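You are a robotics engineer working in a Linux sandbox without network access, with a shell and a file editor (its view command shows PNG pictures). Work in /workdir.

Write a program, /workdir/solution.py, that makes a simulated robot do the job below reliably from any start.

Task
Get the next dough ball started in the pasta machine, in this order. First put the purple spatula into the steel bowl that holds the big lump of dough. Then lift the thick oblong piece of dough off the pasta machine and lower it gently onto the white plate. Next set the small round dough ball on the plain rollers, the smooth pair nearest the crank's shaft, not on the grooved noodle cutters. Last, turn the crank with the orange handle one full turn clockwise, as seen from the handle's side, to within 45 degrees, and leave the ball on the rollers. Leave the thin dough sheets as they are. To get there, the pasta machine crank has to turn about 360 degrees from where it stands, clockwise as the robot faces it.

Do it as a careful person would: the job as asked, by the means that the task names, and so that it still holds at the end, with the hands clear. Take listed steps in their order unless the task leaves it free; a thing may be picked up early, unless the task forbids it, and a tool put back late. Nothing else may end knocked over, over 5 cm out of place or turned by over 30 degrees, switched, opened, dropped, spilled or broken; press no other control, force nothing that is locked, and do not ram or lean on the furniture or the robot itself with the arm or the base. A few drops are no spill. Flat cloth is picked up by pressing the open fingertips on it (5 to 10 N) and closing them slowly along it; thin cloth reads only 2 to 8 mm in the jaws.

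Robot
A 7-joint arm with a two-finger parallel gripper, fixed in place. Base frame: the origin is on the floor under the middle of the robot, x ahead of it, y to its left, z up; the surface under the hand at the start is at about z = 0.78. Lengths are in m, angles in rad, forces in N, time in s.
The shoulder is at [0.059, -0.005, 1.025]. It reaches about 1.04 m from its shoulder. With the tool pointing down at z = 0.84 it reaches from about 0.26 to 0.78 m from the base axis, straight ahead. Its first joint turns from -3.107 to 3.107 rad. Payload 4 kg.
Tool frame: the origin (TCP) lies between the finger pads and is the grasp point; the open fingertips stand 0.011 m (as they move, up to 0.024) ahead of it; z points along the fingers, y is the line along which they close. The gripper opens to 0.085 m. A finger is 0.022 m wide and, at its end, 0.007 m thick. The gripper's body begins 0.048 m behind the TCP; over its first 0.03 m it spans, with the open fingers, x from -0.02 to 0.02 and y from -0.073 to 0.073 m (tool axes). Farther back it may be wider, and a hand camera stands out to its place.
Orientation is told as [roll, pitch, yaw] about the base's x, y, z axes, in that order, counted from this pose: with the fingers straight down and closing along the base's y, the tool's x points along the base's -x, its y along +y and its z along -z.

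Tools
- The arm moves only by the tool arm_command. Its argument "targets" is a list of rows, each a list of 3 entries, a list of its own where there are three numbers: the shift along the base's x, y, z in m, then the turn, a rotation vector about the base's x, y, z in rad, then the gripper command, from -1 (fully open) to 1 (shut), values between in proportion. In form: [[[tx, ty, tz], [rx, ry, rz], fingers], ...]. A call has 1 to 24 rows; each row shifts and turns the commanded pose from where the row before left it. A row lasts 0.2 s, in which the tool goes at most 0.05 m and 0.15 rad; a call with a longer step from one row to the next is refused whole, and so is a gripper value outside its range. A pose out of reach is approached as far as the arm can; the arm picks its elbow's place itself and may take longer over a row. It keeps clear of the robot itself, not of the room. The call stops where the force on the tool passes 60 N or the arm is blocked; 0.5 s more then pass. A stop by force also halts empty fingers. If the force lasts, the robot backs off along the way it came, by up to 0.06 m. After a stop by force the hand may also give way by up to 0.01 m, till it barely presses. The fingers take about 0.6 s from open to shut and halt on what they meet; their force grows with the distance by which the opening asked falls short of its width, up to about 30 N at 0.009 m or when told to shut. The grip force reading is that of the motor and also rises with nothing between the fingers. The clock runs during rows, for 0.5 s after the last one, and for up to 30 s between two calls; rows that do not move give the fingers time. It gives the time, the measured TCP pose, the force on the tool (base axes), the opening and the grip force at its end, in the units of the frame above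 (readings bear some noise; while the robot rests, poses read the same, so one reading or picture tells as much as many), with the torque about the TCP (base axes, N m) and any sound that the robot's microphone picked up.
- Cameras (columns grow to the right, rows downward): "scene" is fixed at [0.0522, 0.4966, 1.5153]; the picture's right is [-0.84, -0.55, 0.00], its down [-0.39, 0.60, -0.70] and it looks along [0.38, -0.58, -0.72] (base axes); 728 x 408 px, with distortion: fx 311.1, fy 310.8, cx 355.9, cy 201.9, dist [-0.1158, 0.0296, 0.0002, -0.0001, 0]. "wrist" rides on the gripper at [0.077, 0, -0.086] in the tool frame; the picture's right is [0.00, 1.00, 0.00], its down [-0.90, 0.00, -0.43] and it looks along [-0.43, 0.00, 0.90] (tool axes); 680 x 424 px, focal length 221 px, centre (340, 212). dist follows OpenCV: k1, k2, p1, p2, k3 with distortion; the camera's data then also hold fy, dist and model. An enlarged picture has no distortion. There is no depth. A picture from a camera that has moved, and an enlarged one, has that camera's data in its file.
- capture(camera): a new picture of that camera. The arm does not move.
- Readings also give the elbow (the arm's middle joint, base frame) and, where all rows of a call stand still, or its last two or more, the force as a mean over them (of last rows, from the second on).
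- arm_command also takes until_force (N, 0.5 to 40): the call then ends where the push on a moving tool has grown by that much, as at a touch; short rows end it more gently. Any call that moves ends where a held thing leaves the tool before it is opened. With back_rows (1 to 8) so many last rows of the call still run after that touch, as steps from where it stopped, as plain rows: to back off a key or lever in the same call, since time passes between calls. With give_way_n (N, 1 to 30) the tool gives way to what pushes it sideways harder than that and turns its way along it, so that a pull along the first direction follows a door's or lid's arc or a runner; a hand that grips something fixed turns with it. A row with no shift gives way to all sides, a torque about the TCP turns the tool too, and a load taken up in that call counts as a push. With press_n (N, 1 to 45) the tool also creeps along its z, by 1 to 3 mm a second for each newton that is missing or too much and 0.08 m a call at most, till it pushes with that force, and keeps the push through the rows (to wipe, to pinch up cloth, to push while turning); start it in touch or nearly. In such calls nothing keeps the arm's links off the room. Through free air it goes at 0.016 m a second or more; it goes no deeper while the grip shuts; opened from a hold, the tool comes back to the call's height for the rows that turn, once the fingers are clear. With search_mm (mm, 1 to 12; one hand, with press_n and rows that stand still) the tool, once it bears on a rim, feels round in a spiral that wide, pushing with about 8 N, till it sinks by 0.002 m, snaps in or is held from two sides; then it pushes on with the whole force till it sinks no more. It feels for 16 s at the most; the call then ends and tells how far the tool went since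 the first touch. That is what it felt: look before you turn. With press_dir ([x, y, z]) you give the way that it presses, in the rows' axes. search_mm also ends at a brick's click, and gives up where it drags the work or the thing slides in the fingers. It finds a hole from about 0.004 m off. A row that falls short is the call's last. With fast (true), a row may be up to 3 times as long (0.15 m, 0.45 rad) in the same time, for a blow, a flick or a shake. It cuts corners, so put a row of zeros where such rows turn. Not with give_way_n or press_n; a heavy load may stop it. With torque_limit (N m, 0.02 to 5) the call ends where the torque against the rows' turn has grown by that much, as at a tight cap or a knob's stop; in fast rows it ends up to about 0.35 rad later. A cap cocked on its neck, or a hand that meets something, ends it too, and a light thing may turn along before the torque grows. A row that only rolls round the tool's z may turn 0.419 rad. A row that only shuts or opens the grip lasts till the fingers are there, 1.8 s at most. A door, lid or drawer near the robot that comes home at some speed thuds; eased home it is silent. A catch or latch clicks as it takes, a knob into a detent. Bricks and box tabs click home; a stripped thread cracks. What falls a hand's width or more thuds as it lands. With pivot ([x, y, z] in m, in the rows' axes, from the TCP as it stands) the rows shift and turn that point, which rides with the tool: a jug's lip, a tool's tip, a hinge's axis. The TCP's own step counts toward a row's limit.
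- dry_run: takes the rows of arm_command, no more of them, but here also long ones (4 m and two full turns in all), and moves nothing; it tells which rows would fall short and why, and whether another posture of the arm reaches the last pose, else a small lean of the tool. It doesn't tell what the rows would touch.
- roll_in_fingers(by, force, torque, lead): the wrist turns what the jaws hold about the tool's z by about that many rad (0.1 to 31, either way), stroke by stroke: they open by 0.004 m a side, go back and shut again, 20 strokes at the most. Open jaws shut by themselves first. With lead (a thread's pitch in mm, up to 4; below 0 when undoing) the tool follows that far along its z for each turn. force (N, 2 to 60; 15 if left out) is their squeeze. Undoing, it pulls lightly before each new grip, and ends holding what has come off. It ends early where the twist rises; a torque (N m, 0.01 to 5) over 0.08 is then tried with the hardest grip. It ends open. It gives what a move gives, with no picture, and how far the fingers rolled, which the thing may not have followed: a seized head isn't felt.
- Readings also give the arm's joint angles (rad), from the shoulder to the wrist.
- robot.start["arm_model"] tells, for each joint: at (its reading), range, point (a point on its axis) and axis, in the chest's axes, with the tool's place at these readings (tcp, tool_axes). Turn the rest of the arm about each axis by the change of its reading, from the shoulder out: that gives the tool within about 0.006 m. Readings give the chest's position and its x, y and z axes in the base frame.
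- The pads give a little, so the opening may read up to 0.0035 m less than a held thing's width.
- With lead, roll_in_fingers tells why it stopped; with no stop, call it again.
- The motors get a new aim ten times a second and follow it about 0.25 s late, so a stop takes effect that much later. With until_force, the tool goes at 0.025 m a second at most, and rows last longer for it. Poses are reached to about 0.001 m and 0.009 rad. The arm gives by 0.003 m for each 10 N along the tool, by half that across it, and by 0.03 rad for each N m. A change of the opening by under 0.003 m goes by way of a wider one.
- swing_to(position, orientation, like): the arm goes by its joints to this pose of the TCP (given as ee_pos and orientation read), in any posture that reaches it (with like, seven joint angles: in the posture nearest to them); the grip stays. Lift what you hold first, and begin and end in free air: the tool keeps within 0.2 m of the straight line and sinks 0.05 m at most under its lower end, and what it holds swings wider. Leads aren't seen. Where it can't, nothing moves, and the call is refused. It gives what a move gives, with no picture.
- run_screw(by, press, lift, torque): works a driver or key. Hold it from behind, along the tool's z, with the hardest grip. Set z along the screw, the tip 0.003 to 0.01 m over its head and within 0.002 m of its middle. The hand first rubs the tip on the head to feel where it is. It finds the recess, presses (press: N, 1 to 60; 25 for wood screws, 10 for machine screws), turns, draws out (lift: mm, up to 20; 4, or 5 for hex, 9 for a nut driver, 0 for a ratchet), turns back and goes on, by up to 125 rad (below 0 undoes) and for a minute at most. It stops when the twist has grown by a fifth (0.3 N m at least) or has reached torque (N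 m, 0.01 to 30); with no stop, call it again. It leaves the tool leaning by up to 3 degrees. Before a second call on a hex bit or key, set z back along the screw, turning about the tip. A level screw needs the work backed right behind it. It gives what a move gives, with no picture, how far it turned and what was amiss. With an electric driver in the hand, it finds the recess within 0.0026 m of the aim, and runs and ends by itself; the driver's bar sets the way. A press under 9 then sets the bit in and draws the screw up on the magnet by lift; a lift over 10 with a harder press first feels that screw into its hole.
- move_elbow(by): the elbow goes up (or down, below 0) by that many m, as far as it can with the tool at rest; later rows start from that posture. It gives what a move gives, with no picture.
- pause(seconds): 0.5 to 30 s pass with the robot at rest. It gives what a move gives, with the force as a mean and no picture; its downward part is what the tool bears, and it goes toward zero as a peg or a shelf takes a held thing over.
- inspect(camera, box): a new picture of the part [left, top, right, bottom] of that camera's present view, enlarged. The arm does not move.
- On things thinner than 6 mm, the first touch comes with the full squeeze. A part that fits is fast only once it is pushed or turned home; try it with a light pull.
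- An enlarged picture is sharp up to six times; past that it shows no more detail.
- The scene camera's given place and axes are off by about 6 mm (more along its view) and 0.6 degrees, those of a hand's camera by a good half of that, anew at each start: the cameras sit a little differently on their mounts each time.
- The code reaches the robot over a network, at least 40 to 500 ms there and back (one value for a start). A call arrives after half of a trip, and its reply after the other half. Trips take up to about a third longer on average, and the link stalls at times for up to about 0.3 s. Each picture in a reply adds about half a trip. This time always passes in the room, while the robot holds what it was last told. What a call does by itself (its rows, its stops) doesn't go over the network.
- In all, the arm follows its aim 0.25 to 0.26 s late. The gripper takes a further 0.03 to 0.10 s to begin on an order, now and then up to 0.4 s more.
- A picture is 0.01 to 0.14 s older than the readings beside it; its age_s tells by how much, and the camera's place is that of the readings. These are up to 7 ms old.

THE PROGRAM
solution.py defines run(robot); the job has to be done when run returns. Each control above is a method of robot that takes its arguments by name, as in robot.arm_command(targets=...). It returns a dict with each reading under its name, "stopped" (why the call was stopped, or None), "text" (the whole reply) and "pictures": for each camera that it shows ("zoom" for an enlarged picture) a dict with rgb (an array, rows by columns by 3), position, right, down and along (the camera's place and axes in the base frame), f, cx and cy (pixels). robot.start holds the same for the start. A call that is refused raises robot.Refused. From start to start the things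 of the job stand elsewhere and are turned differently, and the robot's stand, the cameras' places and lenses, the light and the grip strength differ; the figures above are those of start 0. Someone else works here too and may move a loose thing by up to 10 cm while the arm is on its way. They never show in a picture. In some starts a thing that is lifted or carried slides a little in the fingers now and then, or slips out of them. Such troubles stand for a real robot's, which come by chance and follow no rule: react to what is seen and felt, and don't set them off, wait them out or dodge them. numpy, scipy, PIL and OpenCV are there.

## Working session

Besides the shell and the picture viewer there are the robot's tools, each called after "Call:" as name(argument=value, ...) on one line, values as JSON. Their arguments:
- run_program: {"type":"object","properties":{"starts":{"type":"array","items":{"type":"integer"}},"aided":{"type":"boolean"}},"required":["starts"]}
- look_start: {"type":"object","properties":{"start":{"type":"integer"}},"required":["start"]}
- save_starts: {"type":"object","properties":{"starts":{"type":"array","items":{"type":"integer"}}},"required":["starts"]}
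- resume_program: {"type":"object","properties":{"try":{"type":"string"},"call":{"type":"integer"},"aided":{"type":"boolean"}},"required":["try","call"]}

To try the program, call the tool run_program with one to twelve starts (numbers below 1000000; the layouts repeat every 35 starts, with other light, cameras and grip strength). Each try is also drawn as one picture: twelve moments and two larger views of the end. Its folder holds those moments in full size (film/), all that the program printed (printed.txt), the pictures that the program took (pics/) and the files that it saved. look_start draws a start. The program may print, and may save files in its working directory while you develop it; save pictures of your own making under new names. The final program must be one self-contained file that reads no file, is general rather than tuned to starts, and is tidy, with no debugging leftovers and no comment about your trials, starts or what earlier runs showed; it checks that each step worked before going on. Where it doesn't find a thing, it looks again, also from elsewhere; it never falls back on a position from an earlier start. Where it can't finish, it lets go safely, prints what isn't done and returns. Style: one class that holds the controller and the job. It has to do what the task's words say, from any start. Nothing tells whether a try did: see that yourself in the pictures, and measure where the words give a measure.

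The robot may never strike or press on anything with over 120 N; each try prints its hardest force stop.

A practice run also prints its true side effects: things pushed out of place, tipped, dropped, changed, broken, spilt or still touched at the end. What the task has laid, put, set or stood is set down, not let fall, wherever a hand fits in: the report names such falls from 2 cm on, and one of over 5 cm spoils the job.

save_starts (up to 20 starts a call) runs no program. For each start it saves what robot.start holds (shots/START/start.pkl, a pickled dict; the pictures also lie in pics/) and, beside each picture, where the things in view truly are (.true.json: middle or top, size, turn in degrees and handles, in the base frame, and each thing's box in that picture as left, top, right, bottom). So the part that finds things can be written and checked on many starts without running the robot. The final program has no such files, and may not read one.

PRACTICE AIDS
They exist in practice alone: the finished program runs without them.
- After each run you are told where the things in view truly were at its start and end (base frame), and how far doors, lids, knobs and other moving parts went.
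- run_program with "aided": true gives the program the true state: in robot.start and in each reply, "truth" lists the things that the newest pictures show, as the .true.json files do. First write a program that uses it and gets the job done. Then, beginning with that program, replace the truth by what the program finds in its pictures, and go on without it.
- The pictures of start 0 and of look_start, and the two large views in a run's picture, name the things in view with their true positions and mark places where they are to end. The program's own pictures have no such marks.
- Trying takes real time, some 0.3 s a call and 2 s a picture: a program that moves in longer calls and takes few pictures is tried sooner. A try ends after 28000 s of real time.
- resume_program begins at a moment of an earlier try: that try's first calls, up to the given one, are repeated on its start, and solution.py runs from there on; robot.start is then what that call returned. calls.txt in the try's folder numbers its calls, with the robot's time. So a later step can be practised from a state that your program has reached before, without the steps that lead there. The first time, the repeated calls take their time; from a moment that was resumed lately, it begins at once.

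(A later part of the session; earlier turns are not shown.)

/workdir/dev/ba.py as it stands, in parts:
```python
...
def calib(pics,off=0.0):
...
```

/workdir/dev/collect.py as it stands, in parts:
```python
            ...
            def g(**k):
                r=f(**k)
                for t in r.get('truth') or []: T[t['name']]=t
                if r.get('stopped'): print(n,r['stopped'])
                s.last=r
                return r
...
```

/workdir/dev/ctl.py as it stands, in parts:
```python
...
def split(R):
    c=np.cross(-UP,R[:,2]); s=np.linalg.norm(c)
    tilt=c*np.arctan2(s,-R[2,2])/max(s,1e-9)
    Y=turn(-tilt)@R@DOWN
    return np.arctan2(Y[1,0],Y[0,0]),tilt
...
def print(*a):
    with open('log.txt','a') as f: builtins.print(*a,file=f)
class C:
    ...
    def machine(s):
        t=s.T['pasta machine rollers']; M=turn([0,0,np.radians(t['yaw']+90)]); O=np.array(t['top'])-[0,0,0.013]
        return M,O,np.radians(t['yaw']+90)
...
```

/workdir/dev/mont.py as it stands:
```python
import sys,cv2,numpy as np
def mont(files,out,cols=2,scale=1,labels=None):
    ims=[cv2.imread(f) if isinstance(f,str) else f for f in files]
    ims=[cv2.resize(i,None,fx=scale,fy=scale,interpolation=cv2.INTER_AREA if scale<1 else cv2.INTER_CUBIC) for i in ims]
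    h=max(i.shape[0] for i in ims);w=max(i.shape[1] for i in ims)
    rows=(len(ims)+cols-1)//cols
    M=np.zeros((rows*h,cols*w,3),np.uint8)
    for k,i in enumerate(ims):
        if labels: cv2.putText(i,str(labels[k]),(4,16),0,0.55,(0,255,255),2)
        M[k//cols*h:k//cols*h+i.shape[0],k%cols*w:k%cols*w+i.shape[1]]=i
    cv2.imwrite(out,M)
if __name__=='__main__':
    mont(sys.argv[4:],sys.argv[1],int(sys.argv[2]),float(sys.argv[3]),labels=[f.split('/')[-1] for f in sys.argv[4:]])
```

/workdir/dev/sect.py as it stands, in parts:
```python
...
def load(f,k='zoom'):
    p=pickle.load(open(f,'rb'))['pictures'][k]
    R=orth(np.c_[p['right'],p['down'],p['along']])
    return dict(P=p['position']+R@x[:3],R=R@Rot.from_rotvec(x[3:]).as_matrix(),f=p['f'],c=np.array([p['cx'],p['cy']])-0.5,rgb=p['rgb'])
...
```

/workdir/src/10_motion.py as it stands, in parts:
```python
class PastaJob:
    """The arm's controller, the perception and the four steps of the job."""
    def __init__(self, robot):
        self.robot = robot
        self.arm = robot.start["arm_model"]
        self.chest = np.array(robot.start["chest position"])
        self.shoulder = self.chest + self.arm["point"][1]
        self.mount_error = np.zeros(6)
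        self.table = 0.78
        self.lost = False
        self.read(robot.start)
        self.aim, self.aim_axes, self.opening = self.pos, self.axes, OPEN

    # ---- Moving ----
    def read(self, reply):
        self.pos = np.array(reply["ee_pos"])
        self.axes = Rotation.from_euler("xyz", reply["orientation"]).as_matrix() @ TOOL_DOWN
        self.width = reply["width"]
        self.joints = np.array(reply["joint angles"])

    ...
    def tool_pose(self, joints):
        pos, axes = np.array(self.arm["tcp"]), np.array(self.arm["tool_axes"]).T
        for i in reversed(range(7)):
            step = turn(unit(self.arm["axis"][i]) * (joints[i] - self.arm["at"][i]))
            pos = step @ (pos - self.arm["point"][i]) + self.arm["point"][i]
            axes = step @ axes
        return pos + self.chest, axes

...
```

```bash
cd /workdir && cat > dev/t5.py <<'E'
import sys; sys.path.insert(0,'dev')
from ba import *
for s in (1,4,5,8,10,11,13,15):
    d=pickle.load(open(f'runs/009_start{s}/data.pkl','rb'))
    for keys in ('s0 s1 s2 s3 s4 s5','s2 s3 s4 s5','s0 s1 s2 s3 s4 s5 h0 h1 m0 m1 sp b0 b1 b2 ba'):
        t=time.time(); x,g,inl=calib([d[k] for k in keys.split()],0.5)
        z=g[3][inl&(g[4]>0.25)][:,2]; z=z[abs(z-0.78)<0.006]; print('   ',s,len(z),np.round(np.median(z),4),round(time.time()-t,1))
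E
python dev/t5.py
```

```text
2039 1206 1023 x [ 0.4   0.88 -2.15  1.81 -1.3  -2.59] sd [0.14 0.18 0.27 0.4  0.28 0.22] med 0.22430467591857206
    1 228 0.7799 2.1
570 287 230 x [-0.41  0.7  -3.71  1.12  0.15 -1.83] sd [0.35 0.33 0.7  0.77 0.78 0.42] med 0.277758156434928
    1 46 0.7824 0.8
6345 3504 3042 x [ 0.36  0.35 -2.21  0.67 -1.54 -2.44] sd [0.1  0.15 0.15 0.31 0.22 0.15] med 0.18192029238284368
    1 504 0.7811 5.5
1468 637 523 x [-0.08 -1.85  3.48  3.51  2.2  -0.24] sd [0.2  0.23 0.4  0.47 0.36 0.27] med 0.1835579858229455
    4 124 0.7801 1.8
579 271 223 x [ 0.31 -2.18  4.08  2.81  1.43 -0.55] sd [0.53 0.38 0.63 0.81 1.29 0.38] med 0.20610360849141715
    4 68 0.7787 1.1
5771 2910 2576 x [-0.05 -2.06  3.29  3.    2.33 -0.87] sd [0.12 0.16 0.2  0.33 0.22 0.13] med 0.12254530299509317
    4 360 0.7826 6.4
1091 736 626 x [ 1.84  0.5   0.9  -3.55 -2.55  6.67] sd [0.15 0.23 0.3  0.5  0.28 0.27] med 0.2005181490901443
    5 164 0.7808 1.0
364 227 190 x [ 1.54 -0.31  1.38 -5.26 -1.44  6.41] sd [0.59 0.37 0.63 0.82 1.44 0.38] med 0.1805878952358161
    5 56 0.7798 0.6
3461 2167 1917 x [ 1.99  0.55  1.05 -3.5  -2.85  6.95] sd [0.1  0.19 0.18 0.4  0.22 0.17] med 0.2006874081764055
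    5 209 0.7806 3.9
1283 771 646 x [ 1.04  0.85 -2.63 -2.93 -3.67  4.55] sd [0.16 0.2  0.34 0.43 0.26 0.23] med 0.19583377202545418
    8 87 0.7794 1.5
461 262 219 x [ 1.22  0.95 -1.96 -2.31 -4.02  4.54] sd [0.39 0.37 0.7  0.83 0.99 0.41] med 0.23474022898746194
    8 56 0.7776 0.6
4471 2514 2193 x [ 1.05  0.75 -2.54 -3.11 -3.7   4.44] sd [0.1  0.18 0.2  0.36 0.19 0.15] med 0.1490703636863259
    8 264 0.7799 4.4
1688 928 797 x [ 0.92 -2.6   4.37  0.46  2.31  3.54] sd [0.14 0.17 0.31 0.37 0.26 0.22] med 0.17360065891301094
    10 135 0.781 2.1
568 295 253 x [ 1.07 -2.67  4.26  0.34  2.49  3.13] sd [0.37 0.31 0.5  0.75 0.78 0.36] med 0.1630517533167416
    10 60 0.7817 1.1
5818 3123 2775 x [ 1.05 -2.6   4.5   0.8   2.35  3.47] sd [0.08 0.13 0.19 0.26 0.18 0.14] med 0.16911122036763546
    10 361 0.7828 6.9
1971 1073 911 x [ 5.22 -1.36 -5.15 -0.67  1.17  0.91] sd [0.14 0.2  0.27 0.42 0.25 0.21] med 0.19133851718160227
    11 186 0.7803 2.1
589 304 257 x [ 5.77 -1.53 -5.42 -0.97  0.12  0.37] sd [0.45 0.36 0.49 0.84 1.02 0.37] med 0.1797788211392209
    11 75 0.78 1.3
6251 3203 2823 x [ 5.21 -1.27 -5.5  -0.66  1.12  1.06] sd [0.08 0.14 0.14 0.27 0.16 0.14] med 0.13178505653990508
    11 470 0.7822 9.2
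1298 828 723 x [ 1.92  0.04  5.08  0.25 -2.95  0.98] sd [0.17 0.2  0.29 0.39 0.35 0.25] med 0.1867269804279652
    13 197 0.7799 1.5
422 267 235 x [ 1.6  -0.23  5.07 -0.42 -2.1   1.  ] sd [0.33 0.31 0.51 0.68 0.78 0.38] med 0.16618822776516878
    13 95 0.7785 0.8
4119 2430 2162 x [ 1.57  0.25  4.75  0.14 -2.7   1.99] sd [0.12 0.16 0.22 0.28 0.25 0.17] med 0.141450488522241
    13 308 0.7806 4.0
1454 894 782 x [-0.87 -0.55 -0.75 -4.43  2.48  9.  ] sd [0.2  0.2  0.3  0.46 0.42 0.24] med 0.19283777535915714
    15 160 0.7812 1.6
506 307 264 x [-0.53 -0.27 -0.83 -3.65  1.95  8.75] sd [0.4  0.34 0.45 0.81 0.99 0.35] med 0.18871280389935763
    15 73 0.7809 1.0
5127 2652 2329 x [-0.92 -0.58 -0.64 -4.29  2.71  8.93] sd [0.12 0.16 0.18 0.3  0.26 0.16] med 0.1896106436379101
    15 267 0.7814 6.0
```

```bash
cd /workdir && cat > dev/t6.py <<'E'
import sys; sys.path.insert(0,'dev')
import pickle,numpy as np,cv2
from mont import mont
ims=[]
for s in (4,10,15):
    d=pickle.load(open(f'runs/009_start{s}/data.pkl','rb'))
    for k in ('s3','m1','b1'):
        a=cv2.GaussianBlur(d[k]['rgb'].astype(np.float32),(0,0),1)+8
        y=np.log(a[...,0]/a[...,2])
        ims.append(cv2.applyColorMap(np.clip(128+y*160,0,255).astype(np.uint8),cv2.COLORMAP_TURBO))
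mont(ims,'dev/a.png',3,0.8)
for s in range(20):
    d=pickle.load(open(f'shots/{s}/start.pkl','rb'))
    o=[]
    for c in ('wrist','scene'):
        a=d['pictures'][c]['rgb'].astype(float)+8; l=np.log(a); m=(l[...,1]-l[...,0]>0.2)&(l[...,1]-l[...,2]>0.2)&(a[...,1]>70)
        w=(a.min(2)>150)&(a.max(2)<260)&(np.ptp(l,axis=2)<0.25)
        o+=[np.round(np.median((l[...,0]-l[...,2])[m]),2),np.round(np.median((l[...,0]-l[...,2])[w]),2),int(np.median(a[...,1][m]))]
    print(s,*o)
E
python dev/t6.py
```

```text
0 -0.04 0.0 150 0.01 0.06 177
1 0.01 0.09 132 -0.05 0.01 167
2 0.0 0.04 126 -0.03 0.03 175
3 -0.04 0.0 138 0.05 0.09 188
4 -0.07 -0.02 142 -0.08 0.05 185
5 0.01 0.05 150 0.03 0.07 197
6 0.0 0.05 137 -0.07 -0.01 165
7 0.09 0.1 136 0.07 0.13 195
8 0.04 0.07 149 -0.03 0.03 181
9 0.0 0.05 141 -0.01 0.04 164
10 0.14 0.17 147 0.09 0.11 168
11 0.0 0.04 133 -0.06 0.0 175
12 -0.08 -0.04 128 0.02 0.07 134
13 0.0 0.05 148 0.0 0.13 201
14 -0.12 -0.0 128 -0.12 -0.04 141
15 -0.08 -0.03 118 -0.03 0.02 183
16 0.03 0.08 139 0.0 0.12 134
17 0.03 0.07 144 0.03 0.08 137
18 0.09 0.09 140 0.03 0.08 162
19 0.19 0.18 148 0.27 0.23 185
```

View /workdir/dev/a.png

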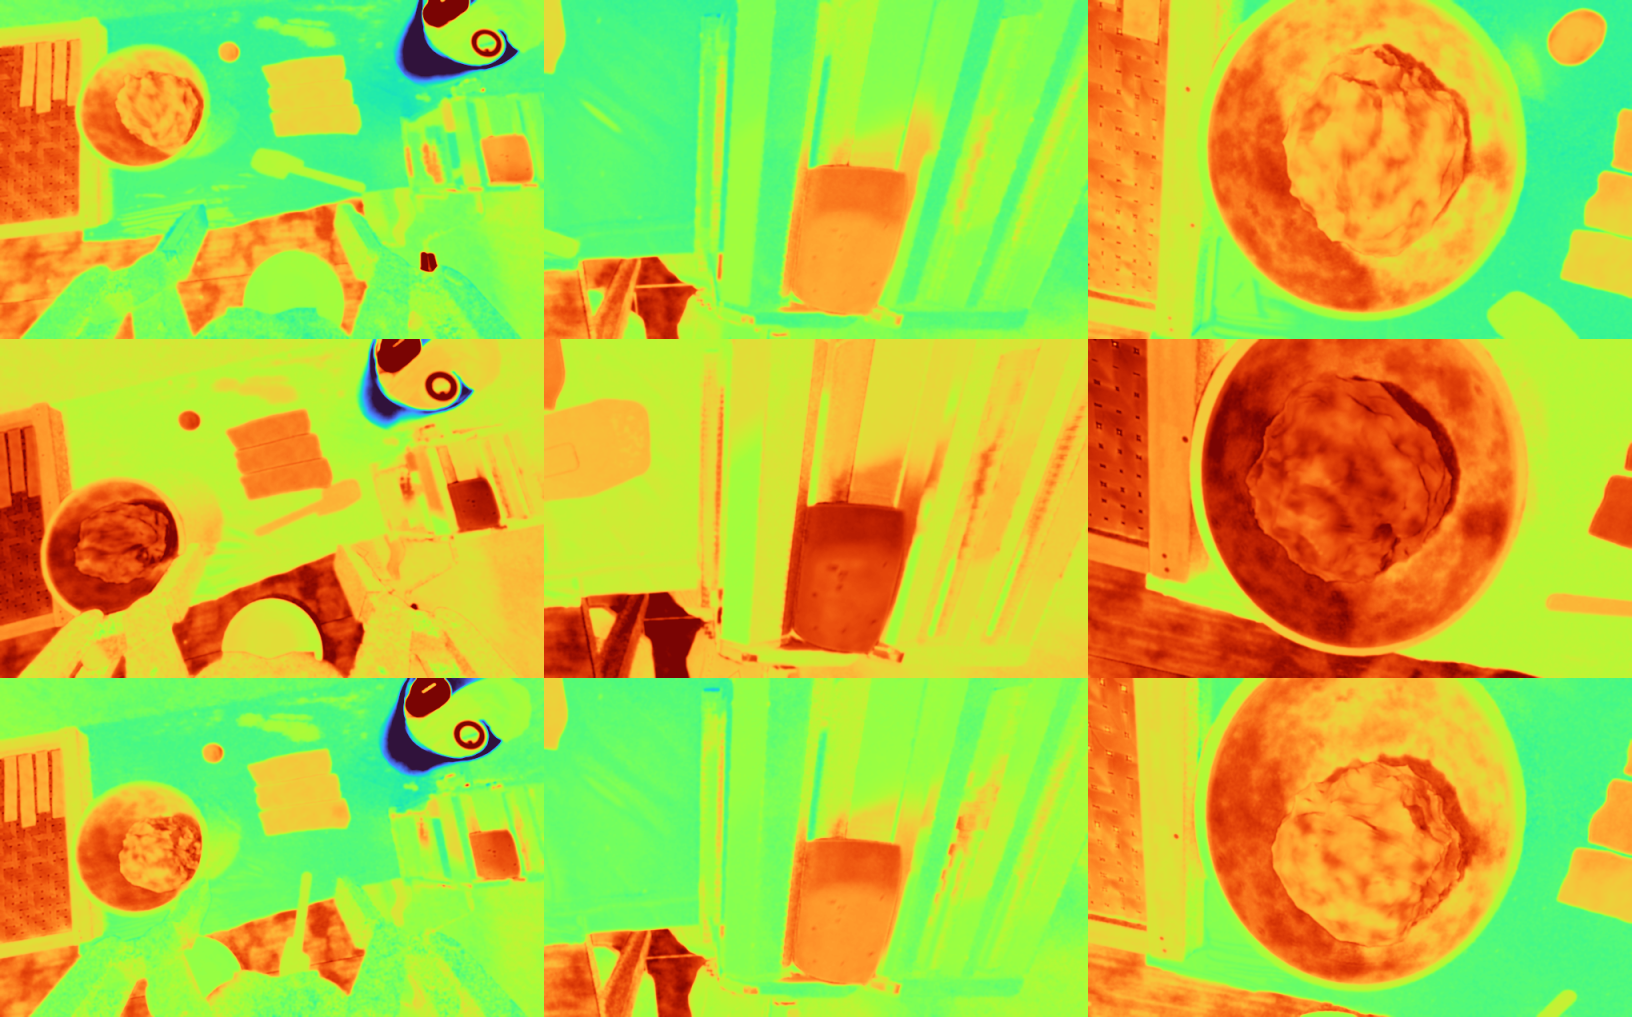

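```bash
cd /workdir && ls runs/006_start2/*.pkl | tr '\n' ' '; python - <<'E'
import sys; sys.path.insert(0,'dev')
import glob,json
from mont import mont
import pickle
for f in sorted(glob.glob('runs/00[23]_start0/*.pkl')):
    r=pickle.load(open(f,'rb'))
    if isinstance(r,dict) and 'pictures' in r: print(f,list(r['pictures']),r.get('width'))
E
grep -n "capture" runs/00[2-8]*/calls.txt | head -30
```

```text
runs/006_start2/a1.pkl runs/006_start2/b0.pkl runs/006_start2/b1.pkl runs/006_start2/b2.pkl runs/006_start2/b2s.pkl runs/006_start2/b3.pkl runs/006_start2/b4.pkl runs/006_start2/b5.pkl runs/006_start2/b6.pkl runs/006_start2/b7.pkl runs/006_start2/bowl0.pkl runs/006_start2/bowl1.pkl runs/006_start2/bowl2.pkl runs/006_start2/bowl3.pkl runs/006_start2/c0.pkl runs/006_start2/c1.pkl runs/006_start2/c2.pkl runs/006_start2/c3.pkl runs/006_start2/c4.pkl runs/006_start2/c5.pkl runs/006_start2/c6.pkl runs/006_start2/c7.pkl runs/006_start2/e0.pkl runs/006_start2/e1.pkl runs/006_start2/l2.pkl runs/006_start2/l3.pkl runs/006_start2/p0.pkl runs/006_start2/p1.pkl runs/006_start2/w0.pkl runs/006_start2/w1.pkl runs/006_start2/w2.pkl runs/006_start2/w3.pkl runs/002_start0/b1.pkl ['wrist'] None
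runs/002_start0/b1z.pkl ['zoom'] None
runs/002_start0/closed.pkl ['wrist'] None
runs/002_start0/half.pkl ['wrist'] None
runs/002_start0/hand.pkl ['zoom'] None
runs/002_start0/hand2.pkl ['zoom'] None
runs/002_start0/hand3.pkl ['zoom'] None
runs/002_start0/hand4.pkl ['zoom'] None
runs/002_start0/m1.pkl ['wrist'] None
runs/002_start0/m1z.pkl ['zoom'] None
runs/002_start0/m2.pkl ['wrist'] None
runs/002_start0/m2z.pkl ['zoom'] None
runs/002_start0/m3.pkl ['wrist'] None
runs/002_start0/m3z.pkl ['zoom'] None
runs/002_start0/m4.pkl ['wrist'] None
runs/002_start0/m4z.pkl ['zoom'] None
runs/002_start0/m5.pkl ['wrist'] None
runs/002_start0/m5z.pkl ['zoom'] None
runs/003_start0/end.pkl ['wrist'] None
runs/003_start0/h0.pkl ['wrist'] None
runs/003_start0/h1.pkl ['wrist'] None
runs/003_start0/h10.pkl ['wrist'] None
runs/003_start0/h4.pkl ['wrist'] None
runs/003_start0/h7.pkl ['wrist'] None
runs/003_start0/v1.pkl ['wrist'] None
runs/003_start0/v1z.pkl ['zoom'] None
runs/003_start0/v2.pkl ['wrist'] None
runs/003_start0/v2z.pkl ['zoom'] None
runs/003_start0/v3.pkl ['wrist'] None
runs/003_start0/v3z.pkl ['zoom'] None
runs/003_start0/v4.pkl ['wrist'] None
runs/003_start0/v4z.pkl ['zoom'] None
runs/003_start0/v5.pkl ['wrist'] None
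runs/003_start0/v5z.pkl ['zoom'] None
runs/003_start0/v6.pkl ['wrist'] None
runs/003_start0/v6z.pkl ['zoom'] None
runs/003_start0/v7.pkl ['wrist'] None
runs/003_start0/v7z.pkl ['zoom'] None
runs/003_start0/v8.pkl ['wrist'] None
runs/003_start0/v8z.pkl ['zoom'] None
runs/002_start0/calls.txt:1:1 0.2 s capture
runs/002_start0/calls.txt:4:4 4.0 s capture
runs/002_start0/calls.txt:5:5 4.4 s capture
runs/002_start0/calls.txt:8:8 7.2 s capture
runs/002_start0/calls.txt:9:9 7.5 s capture
runs/002_start0/calls.txt:11:11 8.2 s capture
runs/002_start0/calls.txt:14:14 11.2 s capture
runs/002_start0/calls.txt:15:15 11.6 s capture
runs/002_start0/calls.txt:18:18 14.2 s capture
runs/002_start0/calls.txt:19:19 14.5 s capture
runs/002_start0/calls.txt:22:22 18.4 s capture
runs/002_start0/calls.txt:23:23 18.8 s capture
runs/002_start0/calls.txt:26:26 23.5 s capture
runs/002_start0/calls.txt:27:27 23.9 s capture
runs/002_start0/calls.txt:29:29 24.6 s capture
runs/002_start0/calls.txt:36:36 28.5 s capture
runs/002_start0/calls.txt:37:37 28.9 s capture
runs/002_start0/calls.txt:40:40 30.9 s capture
runs/003_start0/calls.txt:9:9 11.6 s capture
runs/003_start0/calls.txt:10:10 11.9 s capture
runs/003_start0/calls.txt:13:13 14.4 s capture
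runs/003_start0/calls.txt:14:14 14.8 s capture
runs/003_start0/calls.txt:18:18 20.3 s capture
runs/003_start0/calls.txt:19:19 20.7 s capture
runs/003_start0/calls.txt:23:23 26.4 s capture
runs/003_start0/calls.txt:24:24 26.8 s capture
runs/003_start0/calls.txt:27:27 29.8 s capture
runs/003_start0/calls.txt:28:28 30.1 s capture
runs/003_start0/calls.txt:31:31 32.4 s capture
runs/003_start0/calls.txt:32:32 32.7 s capture
```

```bash
cd /workdir && cat > dev/t7.py <<'E'
import sys; sys.path.insert(0,'dev')
import pickle,numpy as np,cv2
from mont import mont
def edge(x,w):
    # row slope below which the hand hides the picture
    k=w/0.085
    gap=0.30*k; tipy=0.13-0.075*k
    return np.interp(abs(x),[gap-0.02,gap,gap*1.3+0.10,0.62+0.65*k,0.85+0.75*k],[0.55 if gap>0.04 else tipy,tipy,tipy,0.55,0.96])
ims=[]
for f,w in (('runs/002_start0/closed.pkl',0),('runs/002_start0/half.pkl',0.0425),('runs/002_start0/m1.pkl',0.085),('runs/003_start0/v1.pkl',0.085)):
    im=pickle.load(open(f,'rb'))['pictures']['wrist']['rgb'][...,::-1].copy()
    im=(255*(im/255.)**0.6).astype(np.uint8)
    u=np.arange(680); v=212+221*edge((u-340)/221,w)
    cv2.polylines(im,[np.c_[u,v].astype(np.int32)],False,(0,0,255),1); ims.append(im)
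mont(ims,'dev/a.png',2,1)
E
python dev/t7.py
```

```text
(no output)
```

View /workdir/dev/a.png

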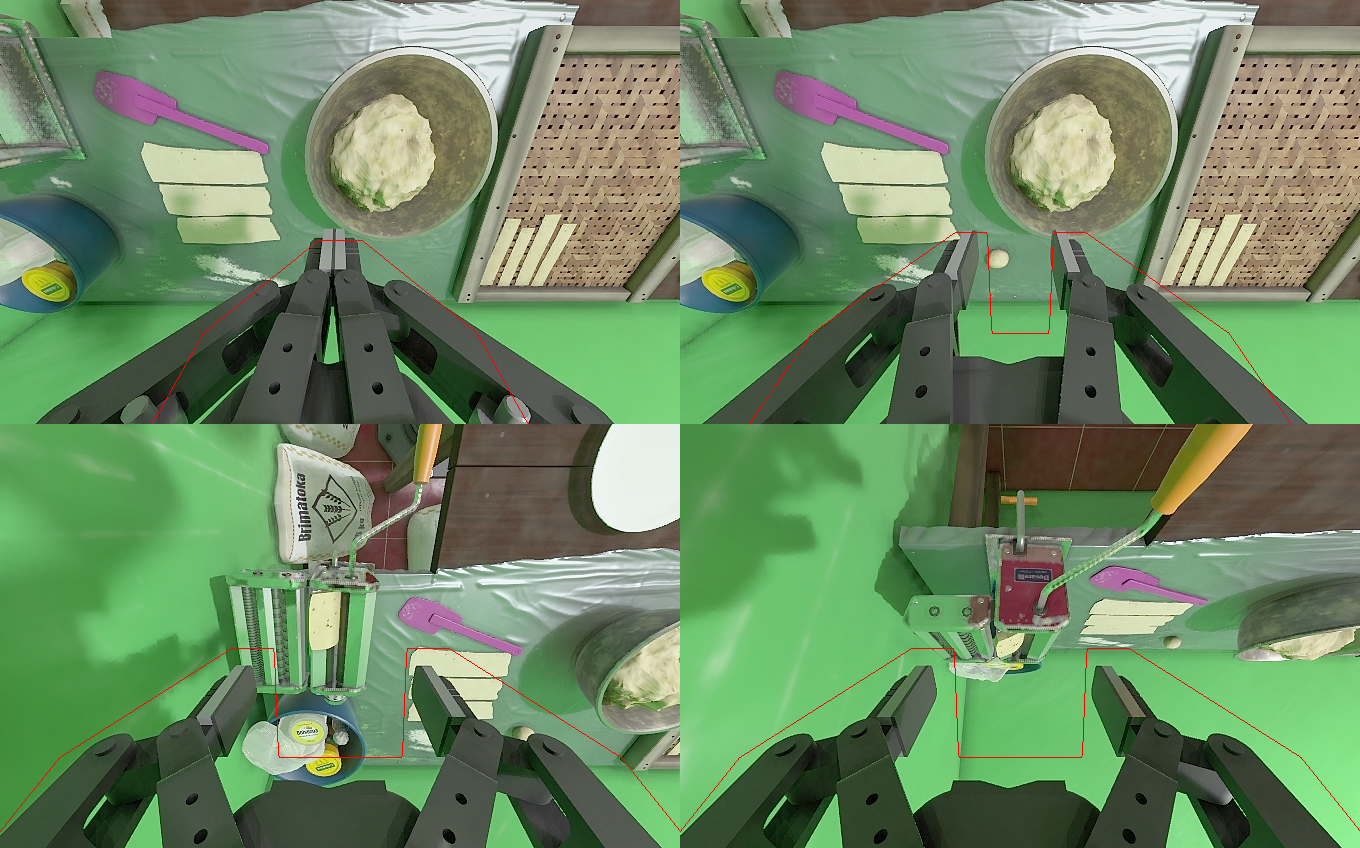

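```bash
cd /workdir && cat > src/00_head.py <<'E'
"""Start the next dough ball in the pasta machine.

The spatula goes into the bowl, the oblong piece of dough onto the plate and the
ball onto the plain rollers; then the crank is turned once. Units are m, rad and N.
"""
import itertools
from types import SimpleNamespace

import cv2
import numpy as np
from scipy import ndimage
from scipy.optimize import least_squares, minimize
from scipy.spatial.transform import Rotation

UP = np.array([0.0, 0.0, 1.0])
FLAT = np.array([1.0, 1.0, 0.0])
TOOL_DOWN = np.diag([-1.0, 1.0, -1.0])

# The arm and its hand.
OPEN = 0.085
HAND_LENGTH = 0.31
WRIST_REACH = (0.275, 0.712)
CAMERA_AT = np.array([0.077, 0.0, -0.086])

# The loose things; heights are counted from the table.
SPATULA_LENGTH, SPATULA_THICKNESS = 0.266, 0.008
BOWL_RADIUS, BOWL_HEIGHT = 0.118, 0.093
BOWL_WALL = ([0.07, 0.087, 0.095, 0.101, 0.107, 0.113, 0.118, 0.126, 0.127],
             [0.003, 0.01, 0.02, 0.03, 0.05, 0.075, 0.095, 0.095, 0.0])
PLATE_RADIUS, PLATE_HEIGHT, PLATE_FLOOR = 0.1, 0.019, 0.007
BALL_RADIUS = 0.018

# The machine. Its frame stands between the plain rollers, with x along them and away
# from the crank, y toward the crank's shaft and z up. Its long edges are given as (y, z).
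ROLLER_HEIGHT = 0.1
SHAFT = np.array([0.0, 0.0145, 0.0])
HANDLE_BACK, CRANK_RADIUS = 0.228, 0.083
MACHINE_EDGES = np.array([(47.5, 12), (33, 21), (14, 18), (-13.3, 16.3), (-32.5, 24), (-51.5, 22),
                          (-65.5, 19), (-84, 19), (-92, 22), (-101, 21)]) / 1000


def turn(vector):
    return Rotation.from_rotvec(vector).as_matrix()


def turn_vector(matrix):
    return Rotation.from_matrix(matrix).as_rotvec()


def unit(vectors):
    return vectors / np.maximum(np.linalg.norm(vectors, axis=-1, keepdims=True), 1e-9)


def wrap(angle):
    return (angle + np.pi) % (2 * np.pi) - np.pi


def heading(angle):
    return np.stack([np.cos(angle), np.sin(angle), np.zeros_like(angle)], -1)


def bearing(vector):
    return np.arctan2(vector[1], vector[0])


def flat_distance(a, b):
    return np.linalg.norm((a - b) * FLAT, axis=-1)


def level_grid(centre, half, cell):
    """A level square of points about a centre."""
    steps = np.arange(-half, half + cell / 2, cell)
    return centre + np.stack(np.meshgrid(steps, steps, [0.0], indexing="ij"), -1)[:, :, 0]


def meet(origins, rays):
    """The point nearest to several lines of sight."""
    across = np.eye(3) - rays[:, :, None] * rays[:, None, :]
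    return np.linalg.lstsq(across.sum(0), np.einsum("nij,nj->i", across, origins), rcond=None)[0]


def tool_axes(spin, lean=0.0, toward=0.0):
    """Tool axes with the camera on the side `spin` and the fingers leaning `toward`."""
    return turn(-lean * heading(toward + np.pi / 2)) @ turn((spin + np.pi) * UP) @ TOOL_DOWN


def tip_ahead(width):
    """How far the fingertips stand ahead of the TCP at an opening."""
    return 0.011 + 0.94 * (np.sqrt(0.0571 ** 2 - (width / 2 - 0.0049) ** 2) - 0.043)


class Unfinished(Exception):
    """A step of the job cannot be done."""


E
cat > src/20_views.py <<'E'
    # ---- Pictures ----

    @staticmethod
    def colour_cast(pictures):
        """The log colour of the bright, nearly grey things in some pictures."""
        logs = np.log(np.concatenate([p["rgb"][::3, ::3].reshape(-1, 3) for p in pictures]) + 8.0)
        grey = (logs.min(1) > np.log(130)) & (logs.max(1) < np.log(260)) & (np.ptp(logs, axis=1) < 0.3)
        return np.median(logs[grey] - logs[grey, 1:2], axis=0) if grey.any() else np.zeros(3)

    def view(self, picture, on_hand=True):
        """A picture in balanced colours, with its camera corrected for the mount's error."""
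        u, _, vt = np.linalg.svd(np.c_[picture["right"], picture["down"], picture["along"]])
        axes, pos = u @ vt, np.array(picture["position"], float)
        if on_hand:
            pos, axes = pos + axes @ self.mount_error[:3], axes @ turn(self.mount_error[3:])
        logs = np.log(cv2.GaussianBlur(picture["rgb"].astype(np.float32), (0, 0), 0.8) + 8)
        red, green, blue = np.float32(logs - (self.cast if on_hand else self.colour_cast([picture]))).transpose(2, 0, 1)
        return SimpleNamespace(
            grey=cv2.cvtColor(picture["rgb"], cv2.COLOR_RGB2GRAY), pos=pos, axes=axes,
            light=green - np.float32(np.log(255)), redness=red - green, warmth=red - blue,
            focal=np.array([picture["f"], picture.get("fy", picture["f"])]),
            centre=np.array([picture["cx"], picture["cy"]]) - 0.5,
            dist=np.array(picture.get("dist", np.zeros(5)), float),
            jaws=self.width / OPEN if on_hand else None)

    @staticmethod
    def coloured(view, colour):
        """The pixels of a view that have a named colour."""
        light, redness, warmth = view.light, view.redness, view.warmth
        if colour == "purple":
            return (redness > 0.15) & (redness - warmth > 0.1) & (warmth < 0.6) & (light + redness > -1.4)
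        if colour == "orange":
            return (redness > 0.15) & (warmth > 0.85) & (light + redness > -0.9)
        if colour == "white":
            return (abs(redness) < 0.15) & (abs(warmth) < 0.15) & (light > -0.55)
        return (warmth > 0.17) & (warmth < 0.9) & (redness < 0.1) & (light > -0.85)

    @staticmethod
    def slopes(view, points):
        local = (points - view.pos) @ view.axes
        return np.clip(local[..., :2] / np.maximum(local[..., 2:], 1e-3), -2, 2)

    def project(self, view, points):
        slopes = self.slopes(view, points)
        r2 = (slopes ** 2).sum(-1, keepdims=True)
        return slopes * (1 + view.dist[0] * r2 + view.dist[1] * r2 ** 2) * view.focal + view.centre

    @staticmethod
    def rays(view, pixels):
        bent = (pixels - view.centre) / view.focal
        slopes = bent
        for _ in range(6 if view.dist.any() else 0):
            r2 = (slopes ** 2).sum(-1, keepdims=True)
            slopes = bent / (1 + view.dist[0] * r2 + view.dist[1] * r2 ** 2)
        return unit(np.c_[slopes, np.ones(len(slopes))]) @ view.axes.T

    def seen(self, view, points):
        """Which points lie in a view and are not hidden by the fingers."""
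        pixels = self.project(view, points)
        inside = ((pixels >= 0) & (pixels <= np.array(view.grey.shape[::-1]) - 1)).all(-1)
        if view.jaws is None:
            return inside
        slopes = self.slopes(view, points)
        aside, low = abs(slopes[..., 0]) - 0.33 * view.jaws, slopes[..., 1]
        return inside & (low < np.where(aside < -0.02, 0.6, 0.065 + 0.5 * np.maximum(aside - 0.08, 0)))

    def sample(self, view, image, points):
        """An image of a view read where some points appear in it."""
        pixels = self.project(view, points)
        return ndimage.map_coordinates(np.float32(image), [pixels[..., 1], pixels[..., 0]],
                                       order=1, mode="nearest")

    def share(self, views, colour, points):
        """For each point, the share of the views that see it in which it has a colour."""
        seen = [self.seen(view, points) for view in views]
        hits = [s * self.sample(view, self.coloured(view, colour), points) for s, view in zip(seen, views)]
        return sum(hits) / np.maximum(sum(seen), 1)

    def photo(self):
        return self.robot.capture(camera="wrist")["pictures"]["wrist"]

    def look(self):
        return self.view(self.photo())

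    def close_up(self, point, radius):
        """An enlarged hand camera picture of what lies within a radius of a point."""
        frame = self.view(self.robot.start["pictures"]["wrist"])
        height, width = frame.grey.shape
        frame.pos, frame.axes = self.pos + self.axes @ CAMERA_AT, self.axes @ self.camera_axes
        pixels = self.project(frame, point + radius * np.r_[frame.axes.T, -frame.axes.T])
        low = np.clip(pixels.min(0), 0, [width - 40, height - 40])
        high = np.clip(pixels.max(0), low + 40, [width, height])
        reply = self.robot.inspect(camera="wrist", box=[int(v) for v in (*low, *high)])
        return self.view(reply["pictures"]["zoom"])

    def calibrate(self, pictures):
        """Fit the hand camera's mount and the table's height to features seen from several poses."""
        self.mount_error, self.cast = np.zeros(6), self.colour_cast(pictures)
        sift = cv2.SIFT_create(contrastThreshold=0.015, enable_precise_upscale=True)
        views, marks, looks, pairs = [self.view(picture) for picture in pictures], [], [], []
        for view in views:
            keys, patterns = sift.detectAndCompute(view.grey, None)
            marks.append(self.rays(view, np.array([key.pt for key in keys])) @ view.axes)
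            looks.append(np.sqrt(patterns / patterns.sum(1, keepdims=True)))
        for i, j in itertools.combinations(range(len(views)), 2):
            pairs += [(i, j, marks[i][best.queryIdx], marks[j][best.trainIdx])
                      for best, second in cv2.BFMatcher().knnMatch(looks[i], looks[j], 2)
                      if best.distance < 0.78 * second.distance]
        one, other, mark, other_mark = map(np.array, zip(*pairs))
        places, axes = np.array([v.pos for v in views]), np.array([v.axes for v in views])

        def crossings(error):
            """Of each pair of rays: the miss in pixels, the nearer range, the angle, the height."""
            origins, turned = places + axes @ error[:3], axes @ turn(error[3:])
            a = np.einsum("nij,nj->ni", turned[one], mark)
            b = np.einsum("nij,nj->ni", turned[other], other_mark)
            base, normal = origins[other] - origins[one], np.cross(a, b)
            angle = np.linalg.norm(normal, axis=1) + 1e-9
            far_a, far_b = ((np.cross(base, ray) * normal).sum(1) / angle ** 2 for ray in (b, a))
            miss = (base * normal).sum(1) / angle / (np.hypot(far_a, far_b) + 1e-9) * views[0].focal[0]
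            return miss, np.minimum(far_a, far_b), angle, origins[one, 2] + far_a * a[:, 2]

        error = np.zeros(6)
        miss, distance, angle, _ = crossings(error)
        usable = (abs(miss) < 12) & (distance > 0.15) & (distance < 1.5) & (angle > 0.05)
        for scale in (3, 1, 0.4, 0.3):
            error = least_squares(lambda e: np.r_[crossings(e)[0][usable], 60 * e], error,
                                  loss="cauchy", f_scale=scale, x_scale=0.003).x
        self.mount_error = error
        miss, _, angle, height = crossings(error)
        height = height[usable & (abs(miss) < 0.8) & (angle > 0.25) & (abs(height - self.table) < 0.05)]
        if len(height) > 30:
            near = abs(height[:, None] - height) < 0.004
            self.table = float(np.median(height[near[near.sum(1).argmax()]]))

E
python - <<'E'
import re
p='/workdir/src/10_motion.py'; s=open(p).read()
s=s.replace('''        self.table = 0.78
        self.lost = False
        self.read(robot.start)
        self.aim, self.aim_axes, self.opening = self.pos, self.axes, OPEN
''','''        self.cast = self.colour_cast([robot.start["pictures"]["wrist"]])
        self.table = 0.78
        self.lost = False
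        self.read(robot.start)
        self.aim, self.aim_axes, self.opening = self.pos, self.axes, OPEN
        self.camera_axes = self.axes.T @ self.view(robot.start["pictures"]["wrist"]).axes
''').replace('unit(self.arm["axis"][i])','unit(np.array(self.arm["axis"][i]))')
open(p,'w').write(s)
E
cat > dev/off.py <<'E'
import sys,glob,pickle,time; sys.path.insert(0,'/workdir/dev')
from mont import mont
from types import SimpleNamespace
exec(''.join(open(f).read() for f in sorted(glob.glob('/workdir/src/*.py'))))
np.set_printoptions(suppress=True,precision=4,linewidth=170)
STARTS=(1,4,5,8,10,11,13,15)
def load(s,cal=True):
    d=pickle.load(open(f'/workdir/runs/009_start{s}/data.pkl','rb'))
    j=PastaJob(SimpleNamespace(start=pickle.load(open(f'/workdir/shots/{s}/start.pkl','rb'))))
    f=f'/tmp/cal{s}.pkl'
    try: j.mount_error,j.cast,j.table=pickle.load(open(f,'rb'))
    except Exception:
        j.calibrate([d[f's{i}'] for i in range(6)]); pickle.dump((j.mount_error,j.cast,j.table),open(f,'wb'))
    V={k:j.view(p) for k,p in d.items() if k!='scene'}
    return j,d,V,d['ba']['truth']
def paint(j,v,rgb):
    im=(rgb[...,::-1]*0.6).astype(np.uint8)
    for c,col in (('purple',(255,0,255)),('orange',(0,100,255)),('white',(255,255,255)),('dough',(0,255,255))):
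        m=j.coloured(v,c); im[m]=im[m]*0.4+np.array(col)*0.6
    return im
E
cat > dev/t8.py <<'E'
from off import *
ims=[]
for s in STARTS:
    j,d,V,T=load(s); print(s,j.mount_error*1000,j.cast,j.table)
    if s in (1,5,10,11,15): ims+=[paint(j,V[k],d[k]['rgb']) for k in ('s3','m1','sp','h0')]
mont(ims,'dev/a.png',4,0.65)
E
python dev/t8.py
```

```text
1 [ 0.3833  0.7858 -2.1793  1.5572 -1.3311 -2.5534] [-0.008  0.    -0.122] 0.7802879034406355
4 [ 0.0502 -1.8767  3.5593  3.4207  2.0146 -0.3272] [-0.0793  0.     -0.1255] 0.7798520288744153
5 [ 1.8204  0.5433  0.9877 -3.4052 -2.5179  6.6859] [-0.0282  0.     -0.1421] 0.7814077673535922
8 [ 1.0459  0.8551 -2.6723 -2.9539 -3.7076  4.5458] [-0.0132  0.     -0.1513] 0.7787771388745514
10 [ 0.9611 -2.5911  4.2412  0.3846  2.1987  3.6152] [ 0.0078  0.     -0.1653] 0.7814448375614754
11 [ 5.2756 -1.4104 -5.1401 -0.7684  1.0488  0.9461] [-0.0377  0.     -0.1264] 0.7809458827550156
13 [ 1.8983  0.1052  5.1543  0.4859 -2.7936  0.8209] [-0.0186  0.     -0.1344] 0.7804304626207108
15 [-0.8245 -0.5859 -0.7467 -4.5206  2.3498  8.9941] [-0.0376  0.     -0.0706] 0.7828080643263341
```

View /workdir/dev/a.png

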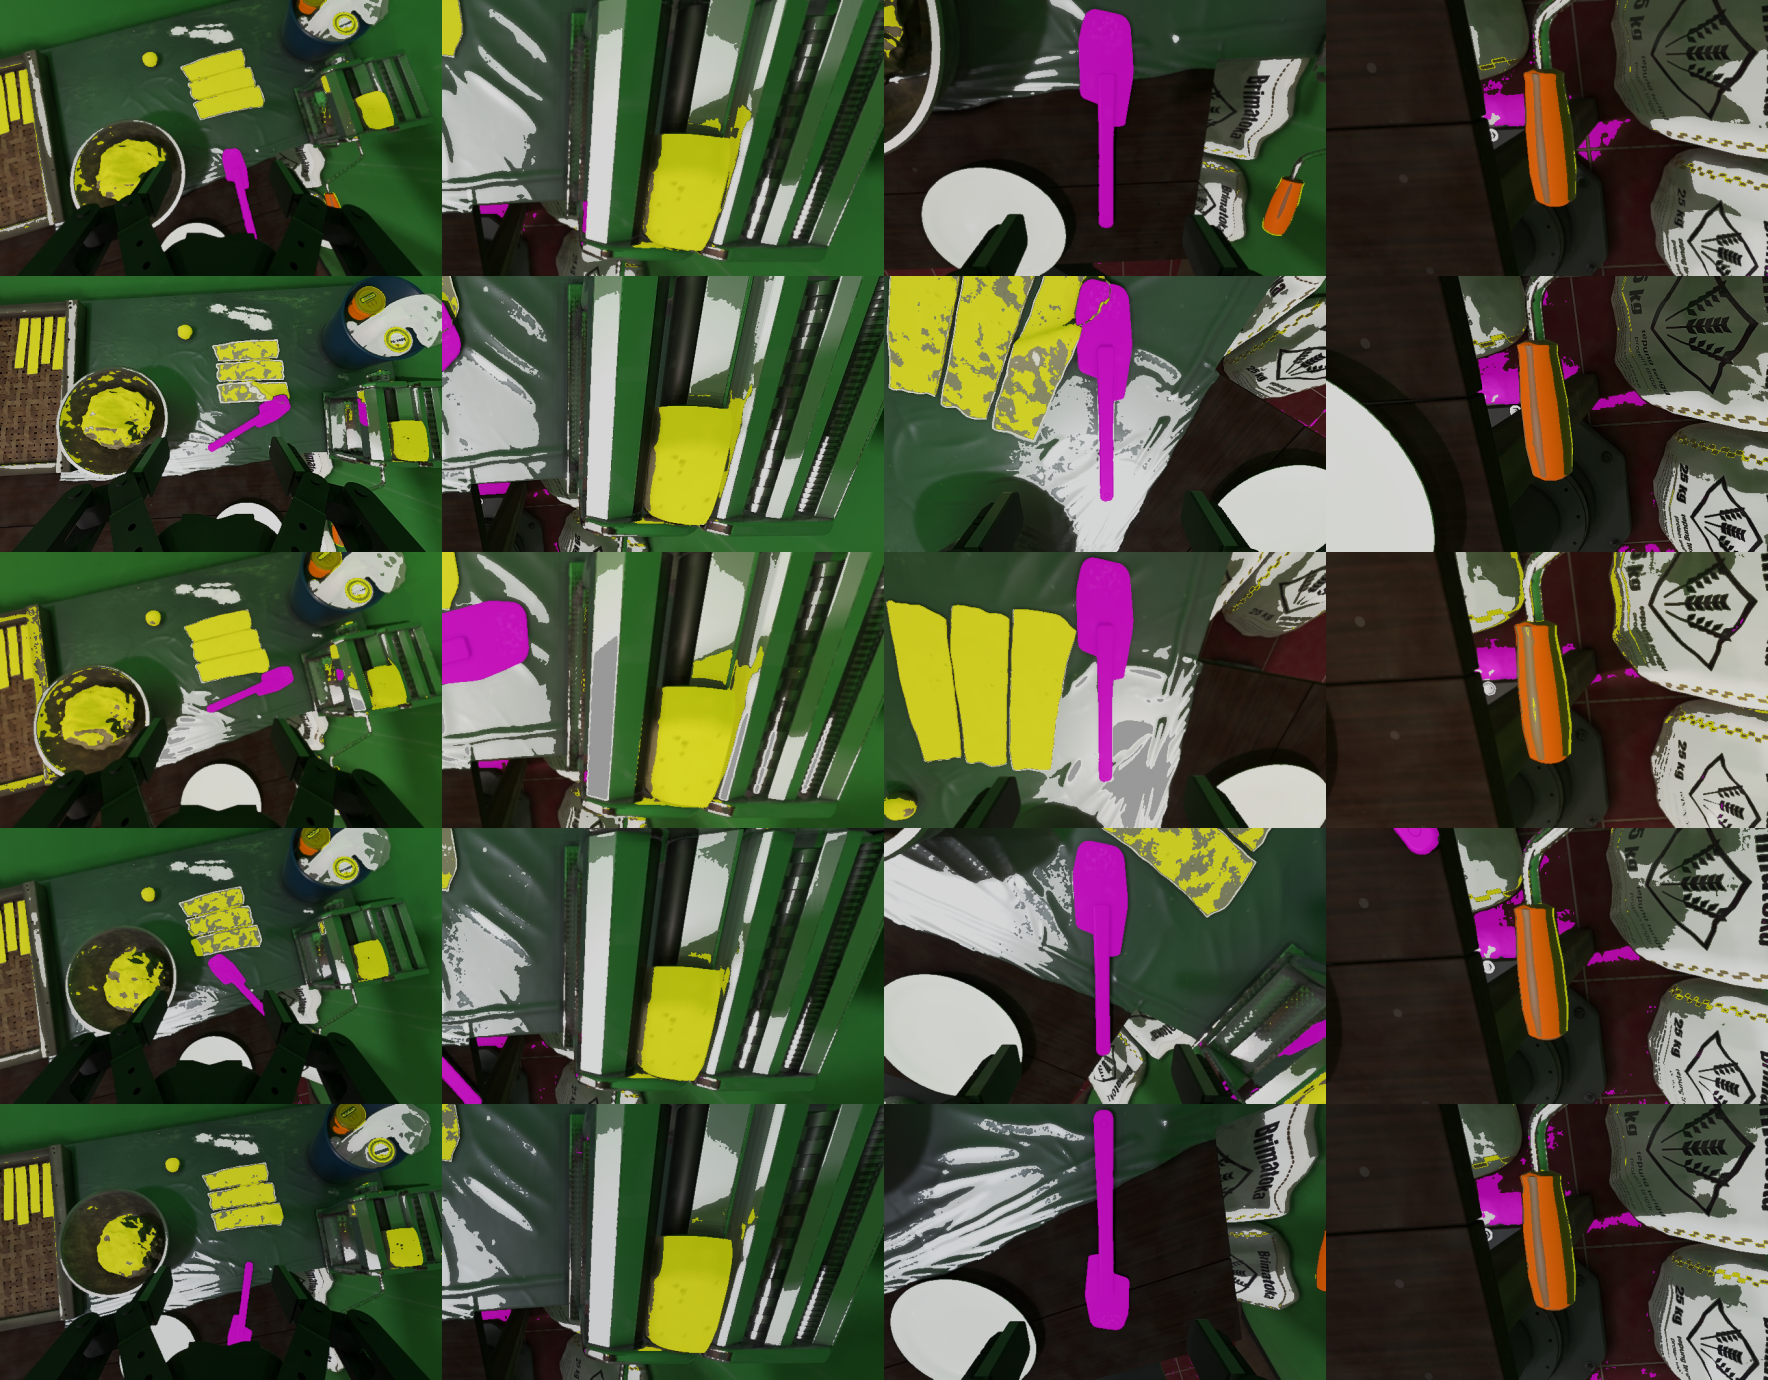

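```bash
cd /workdir && cat > dev/t9.py <<'E'
from off import *
import json
rows={}
def add(n,j,v,P):
    P=P[j.seen(v,P)]
    if len(P)>3: rows.setdefault(n,[]).append(np.stack([j.sample(v,c,P) for c in (v.warmth,v.redness,v.light)],-1))
def pts(T):
    r=T['pasta machine rollers']; yaw=np.radians(r['yaw']+90); O=np.array(r['top'])-0.013*UP; M=turn(yaw*UP); o={}
    g=lambda c,h:level_grid(np.array(c),h,h/3).reshape(-1,3)
    o['piece']=g(O+M@[-0.034,-0.016,0.023],0.009); o['sheet']=g(O+M@[0.145,0.266,-0.098],0.05); o['mat']=g(O+M@[0.16,0.13,-0.1],0.02)
    o['wood']=g(O+M@[-0.2,0.75,-0.1],0.03);o['chrome']=g(O+M@[0.04,-0.03,0.02],0.03); o['wicker']=g(O+M@[0.05,0.85,-0.09],0.04)
    if 'dough ball' in T:o['ball']=g(np.array(T['dough ball']['centre'])+0.003*UP,0.008)
    if 'side plate' in T:o['plate']=g(T['side plate']['centre'],0.06)
    if 'floury dough bowl' in T:o['lump']=g(np.array(T['floury dough bowl']['centre'])+0.035*UP,0.035)
    if 'purple spatula' in T: o['spat']=np.array(T['purple spatula']['centre'])+0.003*UP+np.linspace(-0.12,0.12,30)[:,None]*heading(np.radians(T['purple spatula']['yaw']))
    o['handle']=np.array(T['pasta machine crank']['handles'][0])+np.linspace(-0.03,0.03,10)[:,None]*M[:,0]
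    return o
def green(pictures):
    logs = np.log(np.concatenate([p["rgb"][::3, ::3].reshape(-1, 3) for p in pictures]) + 8.0)
    m=(logs[:,1]-logs[:,0]>0.2)&(logs[:,1]-logs[:,2]>0.2)&(logs[:,1]>np.log(70))
    w=np.median(logs[m,0]-logs[m,2]); return np.array([w/2,0,-w/2])
def grey2(pictures):
    logs = np.log(np.concatenate([p["rgb"][::3, ::3].reshape(-1, 3) for p in pictures]) + 8.0)
    w=np.median(logs[:,0]-logs[:,2]);return np.array([w/2,0,-w/2])
for mode in ('grey','green','all','none'):
  rows={}
  for s in STARTS:
    j,d,V,T=load(s); ps=[d[f's{i}'] for i in range(6)]
    if mode!='grey': j.cast={'green':green,'all':grey2,'none':lambda p:np.zeros(3)}[mode](ps)
    for k in V:
        v=j.view(d[k])
        for n,P in pts(T).items(): add(n,j,v,P)
  print(mode)
  for n,r in rows.items():
    r=np.concatenate(r); print('  %-7s'%n,*[np.round(np.percentile(r[:,i],[3,20,50,80,97]),2) for i in range(3 if mode=='green' else 1)])
E
python dev/t9.py
```

```text
grey
  piece   [0.27 0.31 0.35 0.45 0.53]
  sheet   [0.07 0.15 0.17 0.21 0.26]
  mat     [-0.3  -0.25 -0.21 -0.19 -0.13]
  chrome  [-0.17 -0.1  -0.05  0.03  0.21]
  wicker  [0.16 0.38 0.46 0.51 0.57]
  plate   [-0.12 -0.08 -0.07 -0.03  0.  ]
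  lump    [0.2  0.26 0.31 0.39 0.5 ]
  spat    [-0.01  0.02  0.05  0.06  0.11]
  wood    [0.21 0.27 0.31 0.36 0.42]
  handle  [0.6  0.73 0.93 1.38 1.69]
  ball    [0.21 0.24 0.28 0.32 0.37]
green
  piece   [0.39 0.4  0.44 0.54 0.59] [-0.22 -0.18 -0.02  0.01  0.02] [-0.68 -0.53 -0.3  -0.13 -0.01]
  sheet   [0.13 0.26 0.27 0.28 0.35] [-0.33 -0.04 -0.03 -0.02 -0.  ] [-0.98 -0.37 -0.17 -0.1  -0.03]
  mat     [-0.18 -0.14 -0.12 -0.11 -0.09] [-0.49 -0.46 -0.44 -0.41 -0.36] [-1.   -0.87 -0.76 -0.72 -0.68]
  chrome  [-0.07  0.    0.03  0.12  0.29] [-0.88 -0.6  -0.34 -0.12 -0.01] [-1.71 -1.1  -0.56 -0.26  0.02]
  wicker  [0.25 0.48 0.55 0.6  0.65] [0.04 0.2  0.24 0.26 0.29] [-1.15 -0.86 -0.71 -0.59 -0.48]
  plate   [-0.01  0.02  0.03  0.05  0.06] [-0.07 -0.04 -0.03 -0.01  0.02] [-0.16 -0.05  0.    0.03  0.03]
  lump    [0.31 0.36 0.4  0.47 0.58] [-0.31 -0.05  0.03  0.06  0.09] [-0.92 -0.5  -0.3  -0.18 -0.07]
  spat    [0.08 0.13 0.14 0.15 0.16] [0.39 0.74 0.84 0.9  0.94] [-1.49 -1.38 -1.27 -1.14 -0.69]
  wood    [0.31 0.37 0.4  0.44 0.49] [0.17 0.2  0.23 0.26 0.3 ] [-1.64 -1.52 -1.43 -1.35 -1.27]
  handle  [0.69 0.82 1.02 1.46 1.79] [0.3  0.36 0.41 0.44 0.47] [-0.67 -0.59 -0.48 -0.39 -0.3 ]
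  ball    [0.33 0.34 0.36 0.4  0.45] [-0.16 -0.    0.02  0.04  0.05] [-0.54 -0.3  -0.21 -0.13 -0.05]
all
  piece   [0.3  0.32 0.35 0.45 0.5 ]
  sheet   [0.05 0.17 0.18 0.2  0.27]
  mat     [-0.26 -0.23 -0.21 -0.2  -0.18]
  chrome  [-0.15 -0.09 -0.06  0.03  0.2 ]
  wicker  [0.17 0.39 0.46 0.51 0.56]
  plate   [-0.1  -0.07 -0.06 -0.04 -0.02]
  lump    [0.22 0.27 0.31 0.38 0.48]
  spat    [-0.    0.04  0.05  0.05  0.07]
  wood    [0.23 0.28 0.31 0.34 0.4 ]
  handle  [0.6  0.73 0.94 1.38 1.7 ]
  ball    [0.24 0.26 0.28 0.31 0.37]
none
  piece   [0.32 0.41 0.47 0.56 0.7 ]
  sheet   [0.16 0.21 0.28 0.32 0.42]
  mat     [-0.25 -0.2  -0.11 -0.07  0.05]
  chrome  [-0.08 -0.01  0.05  0.16  0.34]
  wicker  [0.27 0.44 0.56 0.63 0.73]
  plate   [-0.04 -0.02  0.04  0.08  0.17]
  lump    [0.26 0.34 0.41 0.51 0.64]
  spat    [0.05 0.09 0.15 0.18 0.28]
  wood    [0.28 0.36 0.42 0.48 0.58]
  handle  [0.68 0.83 1.04 1.48 1.81]
  ball    [0.26 0.32 0.38 0.43 0.55]
```

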